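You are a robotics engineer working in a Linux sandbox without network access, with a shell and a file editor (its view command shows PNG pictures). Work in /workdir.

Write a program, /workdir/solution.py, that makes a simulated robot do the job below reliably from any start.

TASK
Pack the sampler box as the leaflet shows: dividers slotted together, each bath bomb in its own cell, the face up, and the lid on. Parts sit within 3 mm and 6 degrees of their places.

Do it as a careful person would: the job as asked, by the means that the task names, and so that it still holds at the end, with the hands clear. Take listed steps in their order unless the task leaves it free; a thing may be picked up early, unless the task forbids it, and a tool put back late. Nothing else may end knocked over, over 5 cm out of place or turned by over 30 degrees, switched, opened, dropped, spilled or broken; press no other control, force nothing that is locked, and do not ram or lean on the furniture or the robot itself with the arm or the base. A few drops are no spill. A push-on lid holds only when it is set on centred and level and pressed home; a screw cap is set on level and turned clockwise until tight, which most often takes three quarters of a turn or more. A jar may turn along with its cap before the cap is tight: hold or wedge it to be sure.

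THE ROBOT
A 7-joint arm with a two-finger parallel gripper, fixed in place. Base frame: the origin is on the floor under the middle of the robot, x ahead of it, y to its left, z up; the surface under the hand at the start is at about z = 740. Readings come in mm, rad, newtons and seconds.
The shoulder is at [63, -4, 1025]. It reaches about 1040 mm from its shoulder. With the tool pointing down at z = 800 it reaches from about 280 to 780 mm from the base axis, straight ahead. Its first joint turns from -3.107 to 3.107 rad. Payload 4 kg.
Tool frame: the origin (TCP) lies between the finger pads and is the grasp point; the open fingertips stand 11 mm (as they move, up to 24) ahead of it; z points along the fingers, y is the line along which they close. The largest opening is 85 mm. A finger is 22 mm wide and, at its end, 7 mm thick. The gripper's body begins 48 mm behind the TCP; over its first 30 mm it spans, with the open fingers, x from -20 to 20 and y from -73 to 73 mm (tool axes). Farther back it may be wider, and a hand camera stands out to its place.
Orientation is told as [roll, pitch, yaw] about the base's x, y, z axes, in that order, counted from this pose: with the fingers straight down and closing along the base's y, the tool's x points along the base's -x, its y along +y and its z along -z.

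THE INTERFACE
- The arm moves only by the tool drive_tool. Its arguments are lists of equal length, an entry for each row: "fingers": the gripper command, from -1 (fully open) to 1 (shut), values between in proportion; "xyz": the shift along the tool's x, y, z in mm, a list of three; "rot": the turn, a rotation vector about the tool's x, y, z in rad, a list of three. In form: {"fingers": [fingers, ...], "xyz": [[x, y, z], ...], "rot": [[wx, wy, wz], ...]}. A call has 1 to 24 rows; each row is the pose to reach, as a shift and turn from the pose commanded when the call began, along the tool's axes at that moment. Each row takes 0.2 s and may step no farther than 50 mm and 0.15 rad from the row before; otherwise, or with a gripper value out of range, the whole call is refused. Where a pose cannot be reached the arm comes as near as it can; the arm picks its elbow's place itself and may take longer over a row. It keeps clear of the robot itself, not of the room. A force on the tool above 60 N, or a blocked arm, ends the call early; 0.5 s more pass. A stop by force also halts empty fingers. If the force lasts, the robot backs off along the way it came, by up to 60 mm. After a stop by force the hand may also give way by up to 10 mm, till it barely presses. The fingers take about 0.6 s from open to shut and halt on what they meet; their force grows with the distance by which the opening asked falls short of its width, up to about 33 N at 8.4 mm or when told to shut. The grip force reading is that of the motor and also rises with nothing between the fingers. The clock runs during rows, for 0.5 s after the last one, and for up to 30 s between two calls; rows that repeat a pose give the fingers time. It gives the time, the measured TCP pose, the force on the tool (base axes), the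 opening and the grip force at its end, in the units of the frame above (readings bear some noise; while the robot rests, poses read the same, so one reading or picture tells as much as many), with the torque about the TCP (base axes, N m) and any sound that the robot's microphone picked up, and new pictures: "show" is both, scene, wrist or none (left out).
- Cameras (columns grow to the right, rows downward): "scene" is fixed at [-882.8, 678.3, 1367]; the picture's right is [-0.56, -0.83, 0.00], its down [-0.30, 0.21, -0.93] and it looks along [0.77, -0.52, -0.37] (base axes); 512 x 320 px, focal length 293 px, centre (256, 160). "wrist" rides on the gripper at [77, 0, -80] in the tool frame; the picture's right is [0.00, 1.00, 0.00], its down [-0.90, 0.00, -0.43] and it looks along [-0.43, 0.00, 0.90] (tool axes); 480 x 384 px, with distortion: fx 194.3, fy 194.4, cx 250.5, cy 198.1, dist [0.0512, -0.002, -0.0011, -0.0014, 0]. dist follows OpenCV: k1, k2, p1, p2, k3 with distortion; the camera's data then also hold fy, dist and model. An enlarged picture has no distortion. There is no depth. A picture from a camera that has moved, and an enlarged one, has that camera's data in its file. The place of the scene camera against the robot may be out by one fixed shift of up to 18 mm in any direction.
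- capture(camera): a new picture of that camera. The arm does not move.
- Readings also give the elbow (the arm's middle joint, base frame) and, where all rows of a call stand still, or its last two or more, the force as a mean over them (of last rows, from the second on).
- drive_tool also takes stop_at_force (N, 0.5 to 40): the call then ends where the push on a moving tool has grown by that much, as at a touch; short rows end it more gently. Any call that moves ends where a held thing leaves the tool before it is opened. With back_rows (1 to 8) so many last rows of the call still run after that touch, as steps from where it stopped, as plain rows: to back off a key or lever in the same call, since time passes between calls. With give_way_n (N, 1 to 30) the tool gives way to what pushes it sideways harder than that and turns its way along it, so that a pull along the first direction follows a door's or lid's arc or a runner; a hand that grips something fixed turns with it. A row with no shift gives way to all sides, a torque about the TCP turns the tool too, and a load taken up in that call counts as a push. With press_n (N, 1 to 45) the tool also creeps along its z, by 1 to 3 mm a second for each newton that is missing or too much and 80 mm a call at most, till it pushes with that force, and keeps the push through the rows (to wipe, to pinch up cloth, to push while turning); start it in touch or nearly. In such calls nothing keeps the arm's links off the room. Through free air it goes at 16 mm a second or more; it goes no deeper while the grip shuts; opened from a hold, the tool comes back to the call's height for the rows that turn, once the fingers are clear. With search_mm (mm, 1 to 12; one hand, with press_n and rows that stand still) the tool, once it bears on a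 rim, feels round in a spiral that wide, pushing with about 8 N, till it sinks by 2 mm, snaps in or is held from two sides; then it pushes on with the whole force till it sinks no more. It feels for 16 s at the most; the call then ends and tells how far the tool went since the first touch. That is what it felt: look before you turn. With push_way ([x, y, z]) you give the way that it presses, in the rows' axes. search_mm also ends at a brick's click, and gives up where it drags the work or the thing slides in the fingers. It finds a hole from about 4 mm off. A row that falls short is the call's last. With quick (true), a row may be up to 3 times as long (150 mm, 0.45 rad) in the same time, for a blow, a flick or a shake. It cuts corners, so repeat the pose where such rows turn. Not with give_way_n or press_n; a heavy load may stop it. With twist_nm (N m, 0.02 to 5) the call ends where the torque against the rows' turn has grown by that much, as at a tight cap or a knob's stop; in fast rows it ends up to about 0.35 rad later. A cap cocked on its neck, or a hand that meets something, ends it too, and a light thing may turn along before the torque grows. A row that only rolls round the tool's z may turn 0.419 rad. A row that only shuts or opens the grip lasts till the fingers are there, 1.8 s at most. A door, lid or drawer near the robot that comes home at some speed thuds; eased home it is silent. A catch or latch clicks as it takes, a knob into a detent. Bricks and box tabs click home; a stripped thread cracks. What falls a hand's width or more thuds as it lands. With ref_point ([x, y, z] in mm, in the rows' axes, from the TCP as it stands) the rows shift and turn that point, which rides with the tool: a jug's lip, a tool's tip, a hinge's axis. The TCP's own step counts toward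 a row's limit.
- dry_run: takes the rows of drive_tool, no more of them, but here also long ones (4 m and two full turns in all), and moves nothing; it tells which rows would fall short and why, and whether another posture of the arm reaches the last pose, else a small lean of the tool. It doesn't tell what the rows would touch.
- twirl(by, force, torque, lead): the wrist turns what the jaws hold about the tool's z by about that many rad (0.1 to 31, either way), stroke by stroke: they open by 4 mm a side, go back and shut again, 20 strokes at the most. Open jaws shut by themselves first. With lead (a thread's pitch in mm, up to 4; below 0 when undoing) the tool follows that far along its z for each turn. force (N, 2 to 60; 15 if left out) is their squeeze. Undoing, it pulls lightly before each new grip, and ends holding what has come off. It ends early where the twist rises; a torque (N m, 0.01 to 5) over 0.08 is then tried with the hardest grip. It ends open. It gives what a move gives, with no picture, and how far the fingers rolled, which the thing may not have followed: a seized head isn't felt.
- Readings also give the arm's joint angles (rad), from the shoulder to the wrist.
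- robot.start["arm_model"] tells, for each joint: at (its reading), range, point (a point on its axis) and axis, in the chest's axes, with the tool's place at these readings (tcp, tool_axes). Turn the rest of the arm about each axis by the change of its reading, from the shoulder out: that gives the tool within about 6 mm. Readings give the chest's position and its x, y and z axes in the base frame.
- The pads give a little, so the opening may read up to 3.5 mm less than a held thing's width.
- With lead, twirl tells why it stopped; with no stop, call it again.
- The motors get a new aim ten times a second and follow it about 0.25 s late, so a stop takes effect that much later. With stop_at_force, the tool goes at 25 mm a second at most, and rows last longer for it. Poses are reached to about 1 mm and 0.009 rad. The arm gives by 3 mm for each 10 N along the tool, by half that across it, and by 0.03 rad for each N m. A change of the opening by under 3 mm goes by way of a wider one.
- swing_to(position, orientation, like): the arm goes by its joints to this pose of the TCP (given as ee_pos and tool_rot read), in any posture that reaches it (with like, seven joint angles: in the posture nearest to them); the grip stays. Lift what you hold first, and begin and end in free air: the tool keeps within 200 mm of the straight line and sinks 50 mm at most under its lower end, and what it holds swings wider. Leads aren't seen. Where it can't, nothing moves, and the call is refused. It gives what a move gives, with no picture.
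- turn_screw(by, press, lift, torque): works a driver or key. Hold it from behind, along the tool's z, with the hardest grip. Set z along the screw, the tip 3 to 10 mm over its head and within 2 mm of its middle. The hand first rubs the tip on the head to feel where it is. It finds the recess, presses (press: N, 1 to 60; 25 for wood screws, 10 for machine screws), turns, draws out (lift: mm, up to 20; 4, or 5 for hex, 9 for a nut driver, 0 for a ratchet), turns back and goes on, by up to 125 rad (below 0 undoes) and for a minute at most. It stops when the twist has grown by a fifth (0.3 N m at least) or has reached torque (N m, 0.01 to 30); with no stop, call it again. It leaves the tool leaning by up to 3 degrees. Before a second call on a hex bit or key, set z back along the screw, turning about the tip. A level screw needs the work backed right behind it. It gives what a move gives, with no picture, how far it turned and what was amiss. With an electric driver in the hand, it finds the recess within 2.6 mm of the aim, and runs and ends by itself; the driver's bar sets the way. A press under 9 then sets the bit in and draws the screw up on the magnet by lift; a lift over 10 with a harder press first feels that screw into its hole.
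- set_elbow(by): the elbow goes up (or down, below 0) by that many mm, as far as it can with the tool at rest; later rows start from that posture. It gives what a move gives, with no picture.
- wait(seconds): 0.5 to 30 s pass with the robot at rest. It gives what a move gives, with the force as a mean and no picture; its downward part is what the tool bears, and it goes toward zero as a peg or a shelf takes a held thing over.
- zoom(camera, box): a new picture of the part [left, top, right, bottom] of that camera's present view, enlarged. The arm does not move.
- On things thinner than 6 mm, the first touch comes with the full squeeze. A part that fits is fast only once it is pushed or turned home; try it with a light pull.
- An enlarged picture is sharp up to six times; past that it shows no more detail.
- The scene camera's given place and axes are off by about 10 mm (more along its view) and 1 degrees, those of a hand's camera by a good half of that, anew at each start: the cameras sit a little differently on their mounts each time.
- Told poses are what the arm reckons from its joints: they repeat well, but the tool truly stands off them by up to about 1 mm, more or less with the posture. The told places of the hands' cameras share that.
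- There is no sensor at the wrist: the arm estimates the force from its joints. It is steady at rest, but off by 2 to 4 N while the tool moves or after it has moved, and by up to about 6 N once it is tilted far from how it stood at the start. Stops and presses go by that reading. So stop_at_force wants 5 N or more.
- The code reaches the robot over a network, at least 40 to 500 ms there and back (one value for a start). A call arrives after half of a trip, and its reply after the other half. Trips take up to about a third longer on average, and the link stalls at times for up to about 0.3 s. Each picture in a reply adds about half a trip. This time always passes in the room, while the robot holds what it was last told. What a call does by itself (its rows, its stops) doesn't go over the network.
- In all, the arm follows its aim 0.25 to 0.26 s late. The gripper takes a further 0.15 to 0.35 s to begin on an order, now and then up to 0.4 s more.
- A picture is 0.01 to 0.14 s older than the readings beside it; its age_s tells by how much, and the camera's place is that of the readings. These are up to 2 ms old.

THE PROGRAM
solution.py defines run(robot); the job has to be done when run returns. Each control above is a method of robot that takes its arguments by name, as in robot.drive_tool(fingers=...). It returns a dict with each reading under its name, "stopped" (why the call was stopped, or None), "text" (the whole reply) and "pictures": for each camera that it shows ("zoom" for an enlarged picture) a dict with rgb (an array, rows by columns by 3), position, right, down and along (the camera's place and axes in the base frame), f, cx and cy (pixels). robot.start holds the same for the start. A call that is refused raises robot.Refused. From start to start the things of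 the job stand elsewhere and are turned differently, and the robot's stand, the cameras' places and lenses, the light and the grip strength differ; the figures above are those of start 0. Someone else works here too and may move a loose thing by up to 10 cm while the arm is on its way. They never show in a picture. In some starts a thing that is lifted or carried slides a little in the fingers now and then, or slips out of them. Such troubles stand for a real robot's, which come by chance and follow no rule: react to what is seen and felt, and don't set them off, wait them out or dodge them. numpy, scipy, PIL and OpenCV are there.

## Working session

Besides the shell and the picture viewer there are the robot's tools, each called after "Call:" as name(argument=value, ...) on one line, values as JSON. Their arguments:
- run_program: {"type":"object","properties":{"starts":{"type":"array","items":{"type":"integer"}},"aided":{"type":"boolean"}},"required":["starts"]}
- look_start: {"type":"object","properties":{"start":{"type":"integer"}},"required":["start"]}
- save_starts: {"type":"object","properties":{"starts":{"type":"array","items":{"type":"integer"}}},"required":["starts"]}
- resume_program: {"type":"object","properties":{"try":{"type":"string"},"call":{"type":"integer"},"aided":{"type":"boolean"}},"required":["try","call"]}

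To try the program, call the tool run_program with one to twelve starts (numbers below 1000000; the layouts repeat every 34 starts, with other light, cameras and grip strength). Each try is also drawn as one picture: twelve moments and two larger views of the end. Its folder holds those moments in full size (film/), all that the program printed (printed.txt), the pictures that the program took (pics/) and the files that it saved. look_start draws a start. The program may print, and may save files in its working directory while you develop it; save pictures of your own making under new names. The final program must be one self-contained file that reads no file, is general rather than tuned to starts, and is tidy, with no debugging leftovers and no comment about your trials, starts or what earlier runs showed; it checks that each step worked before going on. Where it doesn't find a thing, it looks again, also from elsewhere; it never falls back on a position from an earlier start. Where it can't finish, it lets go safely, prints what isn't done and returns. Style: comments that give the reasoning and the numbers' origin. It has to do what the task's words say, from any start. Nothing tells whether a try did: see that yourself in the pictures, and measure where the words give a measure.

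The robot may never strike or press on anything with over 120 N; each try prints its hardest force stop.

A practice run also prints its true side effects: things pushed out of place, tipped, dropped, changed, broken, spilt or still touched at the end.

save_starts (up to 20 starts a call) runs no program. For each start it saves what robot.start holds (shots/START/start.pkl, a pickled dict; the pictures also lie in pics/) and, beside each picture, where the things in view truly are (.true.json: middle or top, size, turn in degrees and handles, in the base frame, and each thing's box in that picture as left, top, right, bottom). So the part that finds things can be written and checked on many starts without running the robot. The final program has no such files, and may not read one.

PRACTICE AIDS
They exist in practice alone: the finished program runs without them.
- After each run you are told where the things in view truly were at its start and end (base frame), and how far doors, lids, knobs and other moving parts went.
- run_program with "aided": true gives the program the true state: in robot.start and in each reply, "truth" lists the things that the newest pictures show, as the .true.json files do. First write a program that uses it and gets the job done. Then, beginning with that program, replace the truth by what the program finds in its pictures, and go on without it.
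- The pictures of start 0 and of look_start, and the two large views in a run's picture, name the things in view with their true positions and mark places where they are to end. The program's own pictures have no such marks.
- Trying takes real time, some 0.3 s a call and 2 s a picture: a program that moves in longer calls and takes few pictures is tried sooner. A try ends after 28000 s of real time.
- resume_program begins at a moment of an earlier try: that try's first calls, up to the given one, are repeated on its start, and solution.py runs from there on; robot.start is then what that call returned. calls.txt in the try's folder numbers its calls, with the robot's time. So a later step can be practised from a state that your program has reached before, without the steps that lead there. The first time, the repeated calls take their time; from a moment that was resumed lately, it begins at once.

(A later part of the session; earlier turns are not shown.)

```bash
cd /workdir; cat src/b_vision.py
```

```text
# ---------------------------------------------------------------- pictures

class Eyes:
    """What all pictures share: the camera's true seat, the table's colour, the leaflet."""

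    def __init__(self):
        self.mount = np.eye(4)   # true camera in the frame of the told one
        self.neutral = np.zeros(2, np.float32)
        self.sheet = None        # pose of the leaflet's sheet, which hides things

    def hidden(self, eye, points):
        """Whether the sheet stands between the eye and the points."""
        if self.sheet is None:
            return np.zeros(np.broadcast(eye, points).shape[:-1], bool)
        to_sheet = inv(self.sheet)
        a, b = apply(to_sheet, eye), apply(to_sheet, points)
        share = a[..., 2:] / (a[..., 2:] - b[..., 2:] + 1e-9)
        hit = a + share * (b - a)
        return ((a[..., 2] * b[..., 2] < 0) & (abs(hit[..., 0]) < SHEET_SIZE[0] / 2)
                & (hit[..., 1] > -10) & (hit[..., 1] < SHEET_SIZE[1]))


def camera_pose(data):
    pose = frame(data['position'])
    u, _, v = np.linalg.svd(np.array([data['right'], data['down'], data['along']]).T)
    pose[:3, :3] = u @ v  # the told axes are rounded
    return pose


def to_pixels(data, local):
    """Points in the camera's axes to (column, row); OpenCV's lens model."""
    depth = np.maximum(local[..., 2], 1e-3)
    x, y = np.clip(local[..., 0] / depth, -3, 3), np.clip(local[..., 1] / depth, -3, 3)
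    if 'dist' in data:
        k1, k2, p1, p2, k3 = data['dist']
        r2 = np.minimum(x * x + y * y, 4)  # the polynomial turns back far outside the picture
        k = 1 + r2 * (k1 + r2 * (k2 + r2 * k3))
        x, y = (x * k + 2 * p1 * x * y + p2 * (r2 + 2 * x * x),
                y * k + 2 * p2 * x * y + p1 * (r2 + 2 * y * y))
    return np.stack([data['cx'] + data['f'] * x, data['cy'] + data.get('fy', data['f']) * y], -1)


class Picture:
    """A wrist picture that can be read at points in space."""

    def __init__(self, eyes, data, hand, gap):
        self.eyes, self.data, self.hand, self.gap = eyes, data, hand, gap
        self.told = camera_pose(data)
        # A light blur takes out the grain; the 8 keeps dark pixels from seeming coloured.
        rgb = cv2.GaussianBlur(data['rgb'].astype(np.float32), (0, 0), 0.6 * max(1, data['f'] / 300))
        self.light = rgb.mean(2) / np.percentile(rgb.mean(2), 80)
        self.chroma = np.log((rgb[..., [0, 2]] + 8) / (rgb[..., 1:2] + 8))
        self.layers = {}

    @property
    def camera(self):
        return self.told @ self.eyes.mount

    @property
    def eye(self):
        return self.camera[:3, 3]

    def pixels(self, points):
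        # The told centre counts from the picture's corner, array indices from a pixel's middle.
        return to_pixels(self.data, apply(inv(self.camera), points)) - 0.5

    def fingers(self):
        """Mask of the pixels that the fingers cover."""
        mask = np.zeros(self.light.shape, np.uint8)
        around = unit(grid([-1, 1], [-1, 1], [-1, 1])) * 1.5
        for side in (1, -1):
            balls = finger_balls(self.gap, side)
            for group in (balls[:6], balls[6:9], balls[8:]):
                shell = (group[:, None, :3] + group[:, None, 3:] * around).reshape(-1, 3)
                corners = np.round(self.pixels(apply(self.hand, shell))).astype(np.int32)
                cv2.fillConvexPoly(mask, cv2.convexHull(corners), 1)
        return mask > 0

    def erase(self, corners):
        """Takes the colour out of a convex body, so that it is not taken for something else."""
        hull = cv2.convexHull(np.round(self.pixels(corners)).astype(np.int32))
        mask = cv2.fillConvexPoly(np.zeros(self.light.shape, np.uint8), hull, 1)
        self.chroma[mask > 0] = self.eyes.neutral
        self.layers = {}

    def layer(self, name):
        """Brightness, or how much of a colour each pixel has (1 is usual); NaN on the fingers."""
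        if name not in self.layers:
            if name == 'light':
                value = self.light.copy()
            else:
                hue, usual, most = COLOURS[name]
                c, s = np.cos(rad(hue)), np.sin(rad(hue))
                chroma = self.chroma - self.eyes.neutral
                # Nothing is left 34 degrees off the hue; neighbouring hues are 36 or more apart.
                strength = chroma @ [c, s] - 1.5 * abs(chroma @ [-s, c])
                value = np.maximum(np.minimum(strength / usual, (most - norm(chroma, axis=-1)) / 0.05), 0)
            value[self.fingers()] = np.nan
            self.layers[name] = value
        return self.layers[name]

    def read(self, name, points):
        """A layer's values at these points; NaN where they are not seen."""
        where = np.moveaxis(self.pixels(points)[..., ::-1], -1, 0)
        value = map_coordinates(self.layer(name), where, order=1, cval=np.nan, prefilter=False)
        value[self.eyes.hidden(self.eye, points)] = np.nan
        return value


SCAN_STEP = 3.0  # as wide as a divider, so that none falls between the grid's lines


def top_view(pictures, layer, xy, z):
    """A layer mapped onto a level plane; steep and near views count most."""
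    points = np.dstack([xy, np.full(xy.shape[:2], z)])
    total, weights = 0.0, 1e-12
    for picture in pictures:
        value = np.minimum(picture.read(layer, points), 1)
        weight = np.isfinite(value) * (100 / norm(points - picture.eye, axis=-1)) ** 6
        total, weights = total + weight * np.nan_to_num(value), weights + weight
    view = (total / weights).astype(np.float32)
    return 0.8 * view + 0.2 * cv2.GaussianBlur(view, (0, 0), 2)  # so that a match peaks in its middle


def scan(pictures, its_kind, middle, radius, count=1):
    """The best matches of a kind's colour marks around a place: (score up to 1, pose)."""
    n = int(radius / SCAN_STEP)
    pad = int(max(norm(points[:, :2], axis=1).max() for _, points, _ in its_kind.marks) / SCAN_STEP) + 1
    axis = np.arange(-n - pad, n + pad + 1) * SCAN_STEP
    xy = np.stack(np.meshgrid(middle[0] + axis, middle[1] + axis, indexing='ij'), -1)
    views = {key: top_view(pictures, key[0], xy, middle[2] + key[1])
             for key in {(layer, z) for layer, points, _ in its_kind.marks for z in points[:, 2]}}
    best = np.full((2 * n + 1, 2 * n + 1), -1, np.float32)
    best_yaw = np.zeros_like(best)
    for yaw in its_kind.yaws:
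        score = np.zeros_like(best)
        for layer, points, weight in its_kind.marks:
            cells = np.round(apply(upright((0, 0, 0), yaw), points) / SCAN_STEP).astype(int) + pad
            for (i, j, _), z in zip(cells, points[:, 2]):
                score += weight / len(points) * views[layer, z][i:i + 2 * n + 1, j:j + 2 * n + 1]
        best_yaw[score > best] = yaw
        best = np.maximum(best, score)
    xy, found = xy[pad:-pad, pad:-pad], []
    for _ in range(count):
        at = np.unravel_index(best.argmax(), best.shape)
        pose = upright((*xy[at], middle[2]), float(best_yaw[at]))
        found.append((float(best[at]), pose))
        # No second match inside this one: blank its body and 22 mm around it.
        half = abs(its_kind.hull).max(0)[:2] if its_kind.hull is not None else np.zeros(2)
        local = (xy - pose[:2, 3]) @ pose[:2, :2]
        best[(abs(local) < half * [1.5, 1] + 18).all(-1)] = -1
    return found


def outline(picture, corners):
    """Samples on a convex body's outline: points, outward normals and tangents."""
    order = cv2.convexHull(picture.pixels(corners).astype(np.float32), returnPoints=False)[:, 0]
    points, tangents = [], []
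    for a, b in zip(corners[order], corners[np.roll(order, -1)]):
        count = int(norm(b - a) / 6) + 1
        points += [a + (b - a) * (k + 0.5) / count for k in range(count)]
        tangents += [unit(b - a)] * count
    points, tangents = np.array(points), np.array(tangents)
    normals = unit(np.cross(points - picture.eye, tangents))
    normals *= np.sign(((points - corners.mean(0)) * normals).sum(1))[:, None]
    return points, normals, tangents


def find_edges(picture, its_kind, pose, reach):
    """Looks for a kind's edges within reach of where the pose puts them.

    Each edge found spans a plane with the eye.  Gives the model's points (its own
    frame), the normals of those planes, the edges' contrast, and how many were in view.
    """
    groups = [(layer, apply(pose, points), way @ pose[:3, :3].T, along @ pose[:3, :3].T)
              for layer, points, way, along in its_kind.edges]
    if its_kind.hull is not None:
        groups.append((its_kind.colour, *outline(picture, apply(pose, its_kind.hull))))
    # Edges are as soft as the pixels are large, or about 1 mm at the best.
    soft = max(1.0, 1.2 * norm(pose[:3, 3] - picture.eye) / picture.data['f'])
    step = soft / 4
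    offsets = np.arange(-int(reach / step) - 4, int(reach / step) + 5) * step
    found, in_view = [], 0
    for layer, points, ways, tangents in groups:
        line = points[:, None] + offsets[:, None] * ways[:, None]
        profile = np.mean([picture.read(layer, line + t * tangents[:, None]) for t in (-0.8, 0, 0.8)], 0)
        seen = np.isfinite(profile).all(1)
        in_view += seen.sum()
        fall = -gaussian_filter1d(np.nan_to_num(profile), 1.6, order=1, mode='nearest') * 4
        peak = fall[:, 3:-3].argmax(1) + 3
        left, top, right = (fall[np.arange(len(peak)), peak + k] for k in (-1, 0, 1))
        good = seen & (top > np.maximum(left, right)) & (top > (0.02 if layer == 'light' else 0.05))
        exact = offsets[peak] + step * (left - right) / (2 * (left - 2 * top + right) - 1e-9)
        planes = unit(np.cross(points + exact[:, None] * ways - picture.eye, tangents))
        contrast = np.minimum(top / (0.12 if layer == 'light' else 0.25), 1)
        found.append(np.c_[apply(inv(pose), points), planes, contrast][good])
    found = np.vstack(found)
    return found[:, :3], found[:, 3:6], found[:, 6], in_view


def fit(pictures, its_kind, pose, doubt, reaches=(6, 4, 2.5, 1.5, 1.5), axes=None):
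    """Refines a pose on the edges in the pictures.

    doubt: how far the pose may be out along and about its own axes, or the given ones.
    Also gives the share of the edge samples in view that lie on the result, in the
    worst picture.
    """
    first, share = pose, 0.0
    turn = np.eye(6) if axes is None else np.kron(np.eye(2), axes.T @ pose[:3, :3])
    stiff = turn.T / np.square(doubt) @ turn
    for reach in reaches:
        edges = [find_edges(picture, its_kind, pose, reach) for picture in pictures]
        points, planes, contrast = (np.concatenate([e[k] for e in edges]) for k in range(3))
        eyes = np.vstack([np.tile(p.eye, (len(e[0]), 1)) for p, e in zip(pictures, edges)])
        if len(points) < 8:
            return first, 0.0
        for _ in range(5):
            miss = ((apply(pose, points) - eyes) * planes).sum(1)
            local = planes @ pose[:3, :3]
            slope = np.c_[local, np.cross(points, local)]
            # Edges are good to about 0.5 mm; those far off belong to something else.
            weight = contrast / (1 + (miss / (reach / 3)) ** 2) ** 2 / 0.5 ** 2
            moved = inv(first) @ pose
            drift = np.r_[moved[:3, 3], Rotation.from_matrix(moved[:3, :3]).as_rotvec()]
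            change = -np.linalg.solve(slope.T * weight @ slope + stiff,
                                      slope.T @ (weight * miss) + stiff @ drift)
            pose = pose @ frame(change[:3], change[3:])
        hits = np.split(abs(miss) < 1.0, np.cumsum([len(e[0]) for e in edges])[:-1])
        share = min(hit.sum() / max(e[3], 12) for hit, e in zip(hits, edges))
    return pose, share


def turn_face(picture, pose):
    """The face's pose, turned so that its lenses lie where the gold is missing; None if they don't show."""
    poses = [upright(pose[:3, 3], yaw) for yaw in every(1)]
    gold = np.nan_to_num(picture.read('gold', np.array([apply(p, LENSES) for p in poses])), nan=1)
    gold = gaussian_filter1d(np.minimum(gold, 1).mean(1), 3, mode='wrap')
    return poses[gold.argmin()] if np.ptp(gold) > 0.25 else None


def find_belt(picture, middle):
    """The clearest crease that runs across a round bath bomb: its depth (percent) and its axis.

    The belt meets the ball in a dark hairline, 2.5 beside the middle.  Upright, that
    line hugs the outline and is not counted.  The marbling shows least in the
    strongest of the three colours.
    """
    scale = picture.data['f'] / norm(middle - picture.eye)
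    light = 100 * np.log(picture.data['rgb'].max(2).astype(np.float32) + 8)
    picture.layers['crease'] = np.clip(cv2.GaussianBlur(light, (0, 0), 0.45 * scale)
                                       - cv2.GaussianBlur(light, (0, 0), 0.2 * scale), -1.2, 1.2)
    turns = Rotation.from_euler('ZY', grid(every(2), rad(np.arange(44, 137, 2)))).as_matrix()
    best = np.zeros(len(turns))
    for beside in (1.75, 2.5, 3.25):  # the middle itself is only known to about 0.7
        points = ring(19.3, beside, 64) @ turns.transpose(0, 2, 1)
        facing = points @ unit(picture.eye - middle) > 0.6 * 19.3
        depth = np.zeros(facing.shape)
        depth[facing] = np.nan_to_num(picture.read('crease', points[facing] + middle))
        best = np.maximum(best, depth.sum(1) / np.maximum(facing.sum(1), 16))
    return best.max(), turns[best.argmax(), :, 2]


# Points on a round bath bomb's top, from its middle, down to 60 degrees from its pole.
CAP = np.vstack([ring(19 * np.sin(a), 19 * np.cos(a), int(44 * np.sin(a))) for a in rad(np.arange(6, 61, 7))])


def marbling(picture, colour, middle, turns):
    """For each turn of a round bath bomb, the colour's strength on its cap; NaN where that faces away."""
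    hue = rad(COLOURS[colour][0])
    picture.layers['marbling'] = picture.chroma @ [np.cos(hue), np.sin(hue)]
    points = CAP @ turns.transpose(0, 2, 1)
    return np.where(points @ unit(picture.eye - middle) > 0.4 * 19, picture.read('marbling', points + middle), np.nan)


def find_top(picture, colour, middle, known):
    """Where a top's known marbling shows best: the correlation, and the axis.

    Rolled by over 55 degrees, less than half of the cap shows, and so little matches by chance.
    """
    rolls = rad(grid(range(-54, 55, 6), range(-54, 55, 6), [0]))
    rolls = Rotation.from_rotvec(rolls[norm(rolls, axis=1) < rad(55)]).as_matrix()
    turns = (rolls[:, None] @ Rotation.from_rotvec(every(5)[:, None] * UP).as_matrix()).reshape(-1, 3, 3)
    pair = np.array(np.broadcast_arrays(marbling(picture, colour, middle, turns), known))
    both = np.isfinite(pair).all(0)
    pair = np.where(both, pair, 0)
    a, b = both * (pair - pair.sum(2, keepdims=True) / np.maximum(both.sum(1, keepdims=True), 1))
    match = (a * b).sum(1) / (norm(a, axis=1) * norm(b, axis=1) + 1e-9) * (both.mean(1) > 0.4)
    return match.max(), turns[match.argmax(), :, 2]
```

```bash
cd /workdir; cat src/e_pack.py
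```

```text
class Packer(Scout):
    """Moves the parts.  A spot is a part as it is to lie, posed in the box."""

    def __init__(self, robot):
        super().__init__(robot)
        self.troubles = (Mishap, robot.Refused, ValueError)  # a fit to a useless picture may have no solution
        self.vacated = []    # parts as they stood when they were taken: places known to bear them
        self.held_gap = 0.0  # the opening when the held part was last measured
        self.tries, self.detours, self.nudges = Counter(), Counter(), Counter()  # by spot
        self.errors = {}     # by spot, as last seen; 1 is what is allowed

    # ------------------------------------------------------------ choosing a grip

    def rate_takes(self, thing, hands):
        """Hand poses for taking a part, fitted into its cell if it lies in one, and their costs."""
        its_kind, cell = thing.kind, self.cell_of(thing.pose)
        if not self.sunk(thing):
            space = self.space(its_kind.opening, thing)
            return hands, space.cost(hands, (-35 * hands[:, :3, 2], its_kind.lift * UP))
        # Fingers that come down beside their aim shove the bath bomb over, or take it off centre.
        shifts, play = into_cell(inv(self.box.pose) @ hands, cell, its_kind.width + 2.8, np.arange(0, 2.1, 0.5), 0)
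        shifts = shifts @ self.box.pose[:3, :3].T
        aside = abs(shifts @ hands[:, :3, :3])
        cost = np.where((play > -0.3) & (aside[..., :2] < [7, 3.5]).all(2), aside @ [0.3, 1, 2], np.inf)
        hands = shifted(hands, shifts[np.arange(len(hands)), cost.argmin(1)])
        space = self.space(its_kind.width - 4, thing)  # the spheres are up to 2 fatter than the fingers
        return hands, cost.min(1) + space.cost(hands, (25 * UP, 50 * UP))

    def rate_puts(self, spot, hands, without=None):
        """Hand poses for putting a part in its spot, fitted into its cell if it has one, and their costs."""
        its_kind, extra = spot.kind, 0
        release = max(its_kind.release, self.arm.gap) if self.held else its_kind.release
        if its_kind.drops is not None:
            cell = np.round(spot.place[:2] / CELL)
            shifts, play = into_cell(inv(self.box.pose) @ hands, cell, release, its_kind.drops, 1.2)
            # The scatter of a landing grows with the fall; a shift is an error from the outset.
            cost = (0.6 * (shifts[..., 2] - its_kind.drops[0]) + 2 * (shifts[..., :2] ** 2).sum(2)
                    + np.where(play > 0.5, 4 / np.maximum(play, 0.5), np.inf))
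            hands = shifted(hands, shifts[np.arange(len(hands)), cost.argmin(1)] @ self.box.pose[:3, :3].T)
            extra = cost.min(1)
        return hands, extra + self.space(release, without).cost(hands, (25 * UP, 50 * UP))

    def as_taken(self, thing):
        """The pose from which the hand brings a part upright.

        It undoes a roll by 62 degrees at a time, the angle between a ball's resting
        places, and only where it has room to lean: not in a cell.
        """
        if not thing.roll.any() or self.cell_of(thing.pose) is not None:
            return thing.pose
        return thing.pose @ rolling(unit(thing.roll) * min(norm(thing.roll), rad(62)))

    def plan(self, thing, spot, picture=None):
        """The best grip on a part: the hand's pose (None if there is none), and whether it serves at the spot."""
        its_kind, best = thing.kind, (np.inf, None, False)
        turning = misfit(its_kind, its_kind.headings - its_kind.headings[:, None])
        may_rest = its_kind in ROUND.values() and not thing.handy and self.resting_places(its_kind)
        for lean in sorted(its_kind.leans, key=norm):
            if 6 * norm(lean) > best[0]:
                break
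            hands = grips(its_kind, lean)
            takes, cost = self.rate_takes(thing, self.as_taken(thing) @ hands)
            cost += 6 * np.maximum(norm(lean), np.arccos(-takes[:, 2, 2].clip(-1, 1))) + self.distrust(takes)
            cost += 12 * abs(lean[1])  # leaning sideways, one fingertip rides on a ball's belt
            if picture and its_kind is FACE:
                cost += self.clutter(picture, takes)
            direct, detour = np.full(len(hands), np.inf), DETOUR
            if not thing.roll.any():
                direct = (self.rate_puts(spot, self.box.pose @ spot.pose @ hands, thing)[1] + turning).min(1)
                detour = DETOUR if may_rest else np.inf
            elif self.cell_of(thing.pose) is None:  # with this lean, it is stood up about where it lies
                detour = self.space(its_kind.opening, thing).cost(thing.pose @ hands, [35 * UP]).min()
            cost += np.minimum(direct, detour)
            if cost.min() < best[0]:
                best = cost.min(), takes[cost.argmin()], direct[cost.argmin()] < detour
        return best[1:]

    def clutter(self, picture, takes):
        """Cost of edges under the fingertips: the face is held below the height of a pan's rim."""
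        feet = grid([-11, -5, 0, 5, 11], [25, 28, 31, 34, 37], [tip_ahead(FACE.width)])
        feet = np.array([[apply(take, feet * [1, side, 1]) for side in (1, -1)] for take in takes])
        light = np.nan_to_num(picture.read('light', feet), nan=1.0)
        return 15 * np.ptp(light, axis=2).max(1)

    def hands_at(self, pose):
        """The hand's poses with the held part at a pose, turned every way; and what each turn costs."""
        turns = self.held.kind.headings
        hands = np.array([pose @ upright((0, 0, 0), turn) @ inv(self.held.pose) for turn in turns])
        return hands, misfit(self.held.kind, turns)

    def aim(self, spot):
        """The best pose of the hand for letting the held part go at its spot."""
        hands, turning = self.hands_at(self.box.pose @ spot.pose)
        hands, cost = self.rate_puts(spot, hands)
        if np.min(cost + turning) == np.inf:
            raise NoRoom('as it is held, the hand finds no room at its place')
        return hands[np.argmin(cost + turning)]

    def resting_places(self, its_kind):
        """Where such a part can be set down: where one like it stood, and nothing stands now."""
        return [old for old in self.vacated if old.kind.hold == its_kind.hold
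                and all(norm(old.place - thing.place) > 30 for thing in self.loose)]

    # ------------------------------------------------------------ taking a part

    def examine(self, thing, spot):
        """Measures a loose part from near by; gives the picture, or None if the part is not there."""
        its_kind, thing.roll = thing.kind, np.zeros(3)
        thing.score = 0  # till it is seen anew, others of its kind come first
        self.go_and_see(thing.place + 18 * UP, 170 + 0.5 * abs(its_kind.hull).max(), self.plan(thing, spot)[0])
        picture = self.arm.look(thing.bounds(22))
        if thing in self.notice([picture], its_kind, thing.place, 24, 2):
            thing.pose, share = fit([picture], its_kind, thing.pose, standing(its_kind))
            if share > 0.5:
                self.find_turn(thing, spot, picture)
                if self.sunk(thing):  # however it has rolled, its middle is then within 1 of the same height
                    thing.pose[2, 3] = self.table + FLOOR
                    thing.pose = fit([picture], thing.shape, thing.pose, IN_CELL)[0]
                return picture
        self.loose.remove(thing)
        self.search(its_kind, thing.place)
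        return None

    def find_turn(self, thing, spot, picture):
        """Adds what a bath bomb's outline does not tell: how it is turned."""
        if thing.kind is FACE:
            pose = turn_face(picture, thing.pose)
            if pose is None:
                raise Mishap('its face does not show')
            thing.pose = pose
        elif thing.kind in ROUND.values():
            thing.pose = upright(thing.place, yaw_of(self.box.pose))  # so that grips line up with the cells
            if self.detours[spot] < TURNS:
                self.find_roll(thing)

    def find(self, spot):
        """A loose part for a spot, and a near picture of it."""
        for surveyed in (False, True):
            for _ in range(4):
                things = [thing for thing in self.loose if thing.kind is spot.kind]
                if not things:
                    break
                thing = min(things, key=self.trouble)
                picture = self.examine(thing, spot)
                if picture:
                    return thing, picture
            if not surveyed:
                self.look_all_over()
        raise Mishap('it was not found')

    def pick(self, thing, spot, picture):
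        """Takes a part and lifts it; tells whether the grip serves at the spot."""
        arm, its_kind = self.arm, thing.kind
        take, direct = self.plan(thing, spot, picture)
        if take is None:
            thing.score = 0  # another of its kind, if there is one, is tried next
            raise NoRoom('the hand finds no room for it')
        in_box, in_cell = self.cell_of(thing.pose) is not None, self.sunk(thing)
        back = UP if in_cell else -take[:3, 2]
        opening = arm.asked = its_kind.width + 2.8 if in_cell else its_kind.opening
        self.travel(shifted(take, 35 * back))
        self.failed.append(take)  # till the part is lifted
        # A last look: it shows that the part is still there, and its height by parallax.
        second = arm.look(thing.bounds(10))
        pose, share = fit([picture, second], thing.shape, thing.pose, standing(its_kind), (4, 2.5, 1.5, 1.5))
        if share < (0.55 if its_kind in ROUND.values() and self.tries[spot] == 1 else 0.3):
            raise Mishap('it does not lie as it was seen')
        if not in_cell:
            # For a surer hold, a ball is taken lower on each new try, and by its middle if it is not bound for a cell.
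            lower = 0.7 * min(self.tries[spot] - 1, 2) * (its_kind in ROUND.values()) if direct else 4
            take = pose @ inv(thing.pose) @ take @ frame(lower * UP)
        thing.pose = pose
        arm.move(shifted(take, 25 * back), take, step=5, touch=TOUCH)
        if apart(arm.pose, take)[0] > 2.5:
            raise Bump('the fingers met something on the way to it')
        arm.grip(its_kind.squeeze)
        for _ in range(3):
            if its_kind not in ROUND.values() or not arm.holding or arm.gap > its_kind.width - 1:
                break
            # Held where it is this narrow, it is squeezed out of the fingers.  The hand
            # rides up on it meanwhile, which accounts for a third of the narrowness.
            lower = min(0.67 * (its_kind.width - arm.gap) / TAPER, 2.5)
            arm.grip(opening)
            arm.step(lower * take[:3, 2])
            arm.grip(its_kind.squeeze)
        if not arm.holding or abs(arm.gap - its_kind.width) > 6:
            arm.grip(opening)
            raise Mishap('the fingers missed it')
        self.loose.remove(thing)
        self.vacated += [] if in_box else [thing]
        self.held, self.held_gap = Thing(its_kind, inv(arm.pose) @ self.as_taken(thing)), arm.gap
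        self.held.pose[1, 3] -= apply(self.held.pose, its_kind.hold[0] * UP)[1]  # the fingers centre it
        self.way_back, take, arm.carrying = None, arm.pose, True
        arm.move(shifted(take, (its_kind.entry if in_box else its_kind.lift) * UP), step=8)
        if its_kind in ROUND.values() and not in_box and arm.gap < its_kind.width - 1.6:
            # It would not stay in the fingers for the whole way.
            arm.move(shifted(take, (self.held_gap - arm.gap) / TAPER * UP), step=4, touch=TOUCH)
            self.let_go(thing.pose, opening)
            raise Mishap('it slid in the fingers')
        self.failed.pop()
        return direct

    def measure_held(self, picture):
        """Finds how the part sits in the fingers: it may have slid along the pads."""
        held, hand = self.held, self.arm.pose
        if held.kind in ROUND.values():
            # The camera looks at it aslant and mixes up x and z.  The opening does not.
            held.pose[2, 3] += (self.held_gap - self.arm.gap) / TAPER
            self.held_gap = self.arm.gap
        pose, share = fit([picture], held.kind, hand @ held.pose, held.kind.play, axes=hand[:3, :3])
        if share < 0.3:
            raise Mishap('it is not seen in the fingers')
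        held.pose = inv(hand) @ pose

    # ------------------------------------------------------------ putting it down

    def let_go(self, pose, *openings):
        """Opens the fingers and lifts them off; gives the part, which is taken to come to rest at the pose."""
        thing, self.held = Thing(self.held.kind, pose), None
        self.loose.append(thing)
        for opening in openings:
            self.arm.grip(opening)
        self.arm.move(shifted(self.arm.pose, 35 * UP), step=8)
        return thing

    def set_aside(self):
        """Sets the held part down where the hand can come at it upright."""
        its_kind, options = self.held.kind, []
        space = self.space(its_kind.opening)
        for old in self.resting_places(its_kind):
            hands, turning = self.hands_at(old.pose)
            again = space.cost(old.pose @ grips(its_kind, np.zeros(2)), [35 * UP]).min()
            # Where a ball had rolled to, it may have leant on something.
            cost = space.cost(hands, [35 * UP]) + turning + min(again, 100) + 5 * old.roll.any()
            options.append((cost.min(), hands[cost.argmin()]))
        cost, goal = min(options, key=lambda option: option[0], default=(np.inf, None))
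        if cost == np.inf:
            raise Mishap('no place was found to set it down')
        self.travel(shifted(goal, (its_kind.lift + 10) * UP))
        self.arm.move(shifted(goal, (1.5 if its_kind in ROUND.values() else -1) * UP), step=4, touch=TOUCH)
        if self.arm.pose[2, 3] - goal[2, 3] > 6:
            raise Bump('something is in the way where it was to be set down')
        self.let_go(goal @ self.held.pose, its_kind.opening).handy = True

    def level(self):
        """A divider that met something has pivoted in the fingers: stands it across a corner of the rim."""
        corners = [self.hands_at(self.box.pose @ upright((0, 0, 0), turn) @ upright((40, 40, RIM), -np.pi / 4))[0]
                   for turn in every(90)]
        hands = np.vstack(corners)
        goal = hands[self.space(self.arm.gap).cost(hands, [25 * UP]).argmin()]
        self.travel(shifted(goal, 25 * UP))
        self.arm.move(shifted(goal, -8 * UP), step=2, touch=2.5 * TOUCH)
        self.held.pose = inv(shifted(goal, (self.arm.pose[2, 3] - goal[2, 3]) * UP)) @ goal @ self.held.pose
        self.arm.move(self.way_back, step=8)

    def put(self, spot):
        """Brings the held part to its spot and lets it go; gives it."""
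        arm, its_kind = self.arm, spot.kind
        # A teal divider is measured over the box's middle, where its end is clear of the teal guides.
        aside = self.box.pose[:3, :3] @ (spot.place * [0, -1, 0]) * (its_kind is TEAL)
        self.travel(shifted(self.aim(spot), aside + (its_kind.entry + 16) * UP))
        picture = arm.look()
        self.measure_held(picture)
        if its_kind is not LID and not self.measure_box(picture):
            self.look_in_box()
            raise Mishap('the box had been moved')
        goal = self.aim(spot)
        path = [shifted(goal, height * UP) for height in (its_kind.entry, 7.5)]
        if its_kind in ROUND.values():
            # The fingers' spines pass the rim with 1.5 more to spare.
            inward = self.box.pose[:3, :3] @ (spot.place * [-1.5, -1.5, 0] / CELL)
            path = [shifted(pose, inward) for pose in path] + path[1:]
        if apart(arm.pose, goal)[1] > 0.2:  # as it now sits in the fingers, another heading is better
            self.travel(path[0])
        arm.move(path[0], step=10)
        self.way_back = path[0]
        # What rests on something is pushed 3 further, which the arm's give turns into 10 N at most.
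        arm.move(*path[1:], shifted(goal, (-3 if its_kind.drops is None else 0) * UP), step=3, touch=TOUCH)
        if arm.pose[2, 3] - goal[2, 3] > 4:
            raise Mishap('it does not go in')
        if its_kind is LID and not arm.move(shifted(goal, -14 * UP), step=1.5, touch=1.5 * TOUCH):
            raise Mishap('the box was not felt under it')
        # Open wide enough to drop a ball, the fingers may jam in its cell and would lift the box.
        openings = (arm.gap + 4, arm.gap + 0.8) if its_kind in ROUND.values() else (its_kind.release,)
        return self.let_go(self.box.pose @ spot.pose, *openings)

    def press(self, spot):
        """Presses a divider home with shut fingers; tells how high it stands above its place."""
        arm = self.arm
        goal = arm.pose
        top = apply(self.box.pose @ spot.pose, DIVIDER * UP)
        goal[:3, 3] = top - tip_ahead(0) * goal[:3, 2] + 11 * abs(goal[2, 0]) * UP
        arm.grip(0)
        arm.move(shifted(goal, 6 * UP), shifted(goal, -4 * UP), step=2, touch=TOUCH)
        height = arm.pose[2, 3] - goal[2, 3]
        arm.move(shifted(arm.pose, 20 * UP), step=10)
        return height

    def plan_nudge(self, thing, way):
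        """The opening, and the hand's pose on top of a bath bomb, for dragging it that way in its cell."""
        its_kind, cell, options = thing.kind, self.cell_of(thing.pose), []
        height, radius = its_kind.dome
        for opening in its_kind.spreads:
            hold = height, np.sqrt(radius ** 2 - opening ** 2 / 4)
            hands = thing.pose @ np.vstack([grips(its_kind, lean, hold) for lean in its_kind.leans if norm(lean) < 0.5])
            # The rear fingertip pushes best about 32 degrees down from the top.
            angle = np.arcsin(opening / 2 / radius) + hands[:, :3, 2] @ unit(way)
            # Across the line between the fingertips a ball only rocks, so that line has to point the way.
            cost = (8 * abs(angle - rad(32)) + 2 * abs(hands[:, :3, 0] @ way)
                    + 8 * np.arccos(-hands[:, 2, 2].clip(-1, 1)))
            for ends in (shifted(hands, way), hands):
                shifts, play = into_cell(inv(self.box.pose) @ ends, cell, opening, np.zeros(1), 3)
                cost += np.where(play[:, 0] > 0, 2 * norm(shifts[:, 0], axis=1), np.inf)
            starts = shifted(hands, shifts[:, 0] @ self.box.pose[:3, :3].T)
            cost += self.space(opening, thing).cost(starts, [25 * UP])
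            options.append((cost.min(), opening, hands[cost.argmin()], starts[cost.argmin()]))
        cost, opening, hand, start = min(options, key=lambda option: option[0])
        if cost == np.inf:
            raise NoRoom('the hand finds no room to nudge it')
        return opening, hand, start

    def nudge(self, thing, spot, slack):
        """Sets both fingertips on top of a bath bomb in its cell, and drags it toward its place.

        slack: how much further than it the hand is to shift and turn.  Gives the hand's shift and turn.
        """
        arm, place = self.arm, self.box.pose @ spot.pose
        way = (place[:3, 3] - thing.place) * [1, 1, 0]
        way = unit(way) * min(norm(way) + min(slack[0], 1.5 * norm(way)), 6)  # a cell has no room for more
        turn = wrap(yaw_of(place) - yaw_of(thing.pose), np.pi) * (spot.kind is FACE)
        turn = np.clip(turn + np.clip(turn, -slack[1], slack[1]), -0.45, 0.45)
        arm.asked, hand, start = self.plan_nudge(thing, way)
        self.travel(shifted(start, 25 * UP))
        arm.move(shifted(start, 5 * UP), shifted(start, -6 * UP), step=2, touch=6)
        arm.step(-spot.kind.bite * UP)
        goal = upright(thing.place + way, yaw_of(thing.pose) + turn) @ inv(thing.pose) @ hand
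        goal[2, 3] = arm.pose[2, 3]
        arm.drag(goal)
        arm.step(4 * UP, 10 * UP, 25 * UP)
        return way, turn

    def box_astray(self):
        """The way back for a box that was moved from its first place, or stands at the edge of reach; or None."""
        out = (self.home - self.arm.shoulder) * [1, 1, 0]
        way = (self.home - self.box.place) * [1, 1, 0] - 20 * unit(out) * (norm(out) > 660)
        return way if norm(way) > 10 else None

    def slide_box(self, way):
        """Pinches the top 8 mm of a wall like a divider, above the contents, and slides the box."""
        arm = self.arm
        wall = upright((0, WALL + 1.5, RIM - 8 - TEAL.hold[0]))
        hands = np.vstack([self.box.pose @ upright((0, 0, 0), turn) @ wall @ grips(TEAL, np.zeros(2))
                           for turn in every(90)])
        cost = self.space(TEAL.release).cost(hands, [25 * UP]) + self.space(TEAL.release).cost(
            shifted(hands, way + 25 * UP), [])
        if cost.min() == np.inf:
            raise Mishap('the hand finds no room at the box')
        arm.asked, take = TEAL.release, hands[cost.argmin()]
        self.travel(shifted(take, 25 * UP))
        if arm.move(take, step=3, touch=TOUCH):
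            raise Mishap('the fingers met something on the way to the wall')
        arm.grip(0)
        self.way_back = None
        if arm.holding:
            arm.move(shifted(take, way), step=4, touch=2 * TOUCH)
            self.box.pose = shifted(self.box.pose, (arm.pose - take)[:3, 3] * [1, 1, 0])
        arm.grip(TEAL.release)
        arm.move(shifted(arm.pose, 25 * UP), step=8)
        self.look_in_box()

    # ------------------------------------------------------------ checking and trying again

    def locate(self, spot):
        """From where the hand is: the pose of the part at a spot (None if it is not there), and the picture."""
        its_kind, place = spot.kind, self.box.pose @ spot.pose
        doubt = (LOOSE if its_kind is LID else IN_CELL if its_kind.drops is not None
                 else (0.5, 5, 1.5, FIXED, FIXED, 0.05))
        picture = self.arm.look(Thing(its_kind, place).bounds(12))
        pose, share = fit([picture], its_kind, place, doubt, (8, 6, 4, 2.5, 1.5))
        return pose if share > 0.4 else None, picture

    def error(self, spot, pose):
        """How far a part is off its spot, as a share of the 3 mm and 6 degrees that are allowed."""
        off = inv(self.box.pose @ spot.pose) @ pose
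        if spot.kind is LID:
            # Level and this low, it can only be around the box, which it may have shoved a little.
            return 0 if abs(off[2, 3]) < 3 and tilt_of(off) < rad(2.5) and norm(off[:2, 3]) < 10 else np.inf
        return max(norm(off[:2, 3]) / 3, abs(wrap(yaw_of(off), np.pi)) / rad(6))

    def check(self, thing, spot):
        """Books a part as packed once it is seen to lie well; a bath bomb is nudged till it does."""
        slack, way, turn = (0.5, rad(3)), None, 0
        for nudges in range(NUDGES + 1):
            if spot.kind is LID:
                self.go_and_see(self.box.place + 50 * UP, 230)
            else:
                self.look_in_box()
            pose, picture = self.locate(spot)
            if pose is None:
                raise Mishap('it is not in its place')
            before, thing.pose = thing.pose, pose
            self.find_turn(thing, spot, picture)
            if thing.roll.any():
                raise Mishap('it has rolled over')
            if nudges:
                # It rocks or slips before it follows.  By as much as it fell behind, the hand goes further.
                slack = np.clip([(before[:3, 3] + way - thing.place) @ unit(way),
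                                 wrap(yaw_of(before) + turn - yaw_of(thing.pose)) * np.sign(turn)], 0, [3, rad(7)])
            # The pictures are good to 0.15 of what is allowed.  The more nudges fail, the less is asked.
            self.errors[spot] = self.error(spot, thing.pose)
            if self.errors[spot] < (0.85 if spot.kind.drops is None else 0.6 + 0.03 * self.nudges[spot]):
                self.loose.remove(thing)
                self.packed.append(spot)
                return
            if spot.kind.drops is None or nudges == NUDGES:
                raise Mishap('it lies off its place')
            self.nudges[spot] += 1
            way, turn = self.nudge(thing, spot, slack)

    def look_over_contents(self):
        """Before the lid hides them: tells whether the bath bombs still lie well, and books the others as loose."""
        self.look_in_box()
        count = len(self.packed)
        for spot in [spot for spot in self.packed if spot.kind.drops is not None]:
            pose, picture = self.locate(spot)
            thing = Thing(spot.kind, self.box.pose @ spot.pose if pose is None else pose)
            if pose is not None:
                self.find_turn(thing, spot, picture)
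            if pose is None or thing.roll.any() or self.error(spot, thing.pose) > max(0.8, self.errors[spot] + 0.15):
                self.packed.remove(spot)
                self.loose.append(thing)
                self.tries[spot] = 0
        return len(self.packed) == count

    def pack(self, spot):
        """One try at one part."""
        self.tries[spot] += 1
        if spot.kind is LID and self.tries[spot] <= 3 and not self.held and not self.look_over_contents():
            return
        shoves = 2
        while not self.held:
            thing, picture = self.find(spot)
            if self.sunk(thing):
                middle = Thing(spot.kind, upright((*self.cell_of(thing.pose) * CELL, FLOOR)))
                at_home = norm(middle.place - spot.place) < 1 and not thing.roll.any()
                if at_home and (self.tries[spot] % 3 or spot.kind is FACE):  # every third try takes a ball out instead
                    return self.check(thing, spot)
                if shoves and apart(thing.pose, self.box.pose @ middle.pose)[0] > 5:  # no room for a finger beside it
                    shoves -= 1
                    with suppress(NoRoom):
                        self.nudge(thing, middle, (3, 0))
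                        continue
            if not self.pick(thing, spot, picture):
                self.detours[spot] += 1
                self.set_aside()
        thing = self.put(spot)
        if spot.kind in (TEAL, GOLD) and self.press(spot) > 2.5:
            raise Mishap('it stands too high')
        self.check(thing, spot)

    def recover(self, trouble, tries):
        """Gets the hand clear after a mishap, and finds out anew what may have been wrong."""
        arm, lost = self.arm, None
        if self.held and not arm.holding:
            lost, self.held, arm.carrying = Thing(self.held.kind, arm.pose @ self.held.pose), None, False
        if self.way_back is not None:
            arm.move(self.way_back, step=10)
        if lost:
            if not self.search(lost.kind, lost.place):
                self.look_all_over()
        elif isinstance(trouble, NoRoom) and self.box_astray() is not None:
            if self.held:
                self.set_aside()
            self.look_in_box()
            if self.box_astray() is not None:
                self.slide_box(self.box_astray())
        elif self.held and self.held.kind in (TEAL, GOLD):
            self.level()
        elif self.held and (self.held.kind is LID or tries % 2 == 0):
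            self.set_aside()
            self.look_in_box()
        elif not self.held and self.tries and (isinstance(trouble, Bump) or tries % 3 == 0):
            self.look_all_over()

    def attempt(self, name, action, *arguments):
        """Does something till it works; tells whether it did."""
        for tries in range(1, TRIES + 1):
            try:
                action(*arguments)
                return True
            except self.troubles as trouble:
                print(f'{name}: {trouble}')
                try:
                    self.recover(trouble, tries)
                except self.troubles as further:
                    print(f'{name}: {further}')
        return False

    def next_spot(self):
        """Of the first step that is not done, the part that is the least trouble to get."""
        def trouble(spot):
            return min((self.trouble(thing) for thing in self.loose if thing.kind is spot.kind), default=1e4)

        for step in STEPS:
            spots = [spot for spot in step if spot not in self.packed]
            if spots:
                return min(spots, key=trouble)
        return None

    def lay_down(self):
        """Lowers the held part till something bears it, and lets it go."""
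        arm = self.arm
        arm.move(shifted(arm.pose, (self.table - arm.pose[2, 3]) * UP), step=5, touch=TOUCH)
        self.let_go(arm.pose @ self.held.pose, self.held.kind.release)

    def finish(self):
        while self.next_spot():
            spot = self.next_spot()
            if not self.attempt(spot.kind.name, self.pack, spot):
                break
        for put_down in (self.set_aside, self.lay_down):
            try:
                if self.held:
                    put_down()
            except self.troubles as trouble:
                print(f'letting go: {trouble}')
        missing = [spot.kind.name for step in STEPS for spot in step if spot not in self.packed]
        missing += [f'{spot.kind.name} (lies off its place)' for spot in self.packed if self.errors[spot] > 1]
        missing += [f'{spot.kind.name} (may lie on its side)' for spot in self.packed if self.detours[spot] >= TURNS]
        print('Not done: ' + ', '.join(missing) if missing else 'The box is packed.')


def run(robot):
    packer = Packer(robot)
    if packer.attempt('getting the bearings', packer.get_bearings):
        packer.finish()
    else:
        print('Not done: nothing is packed.')
```

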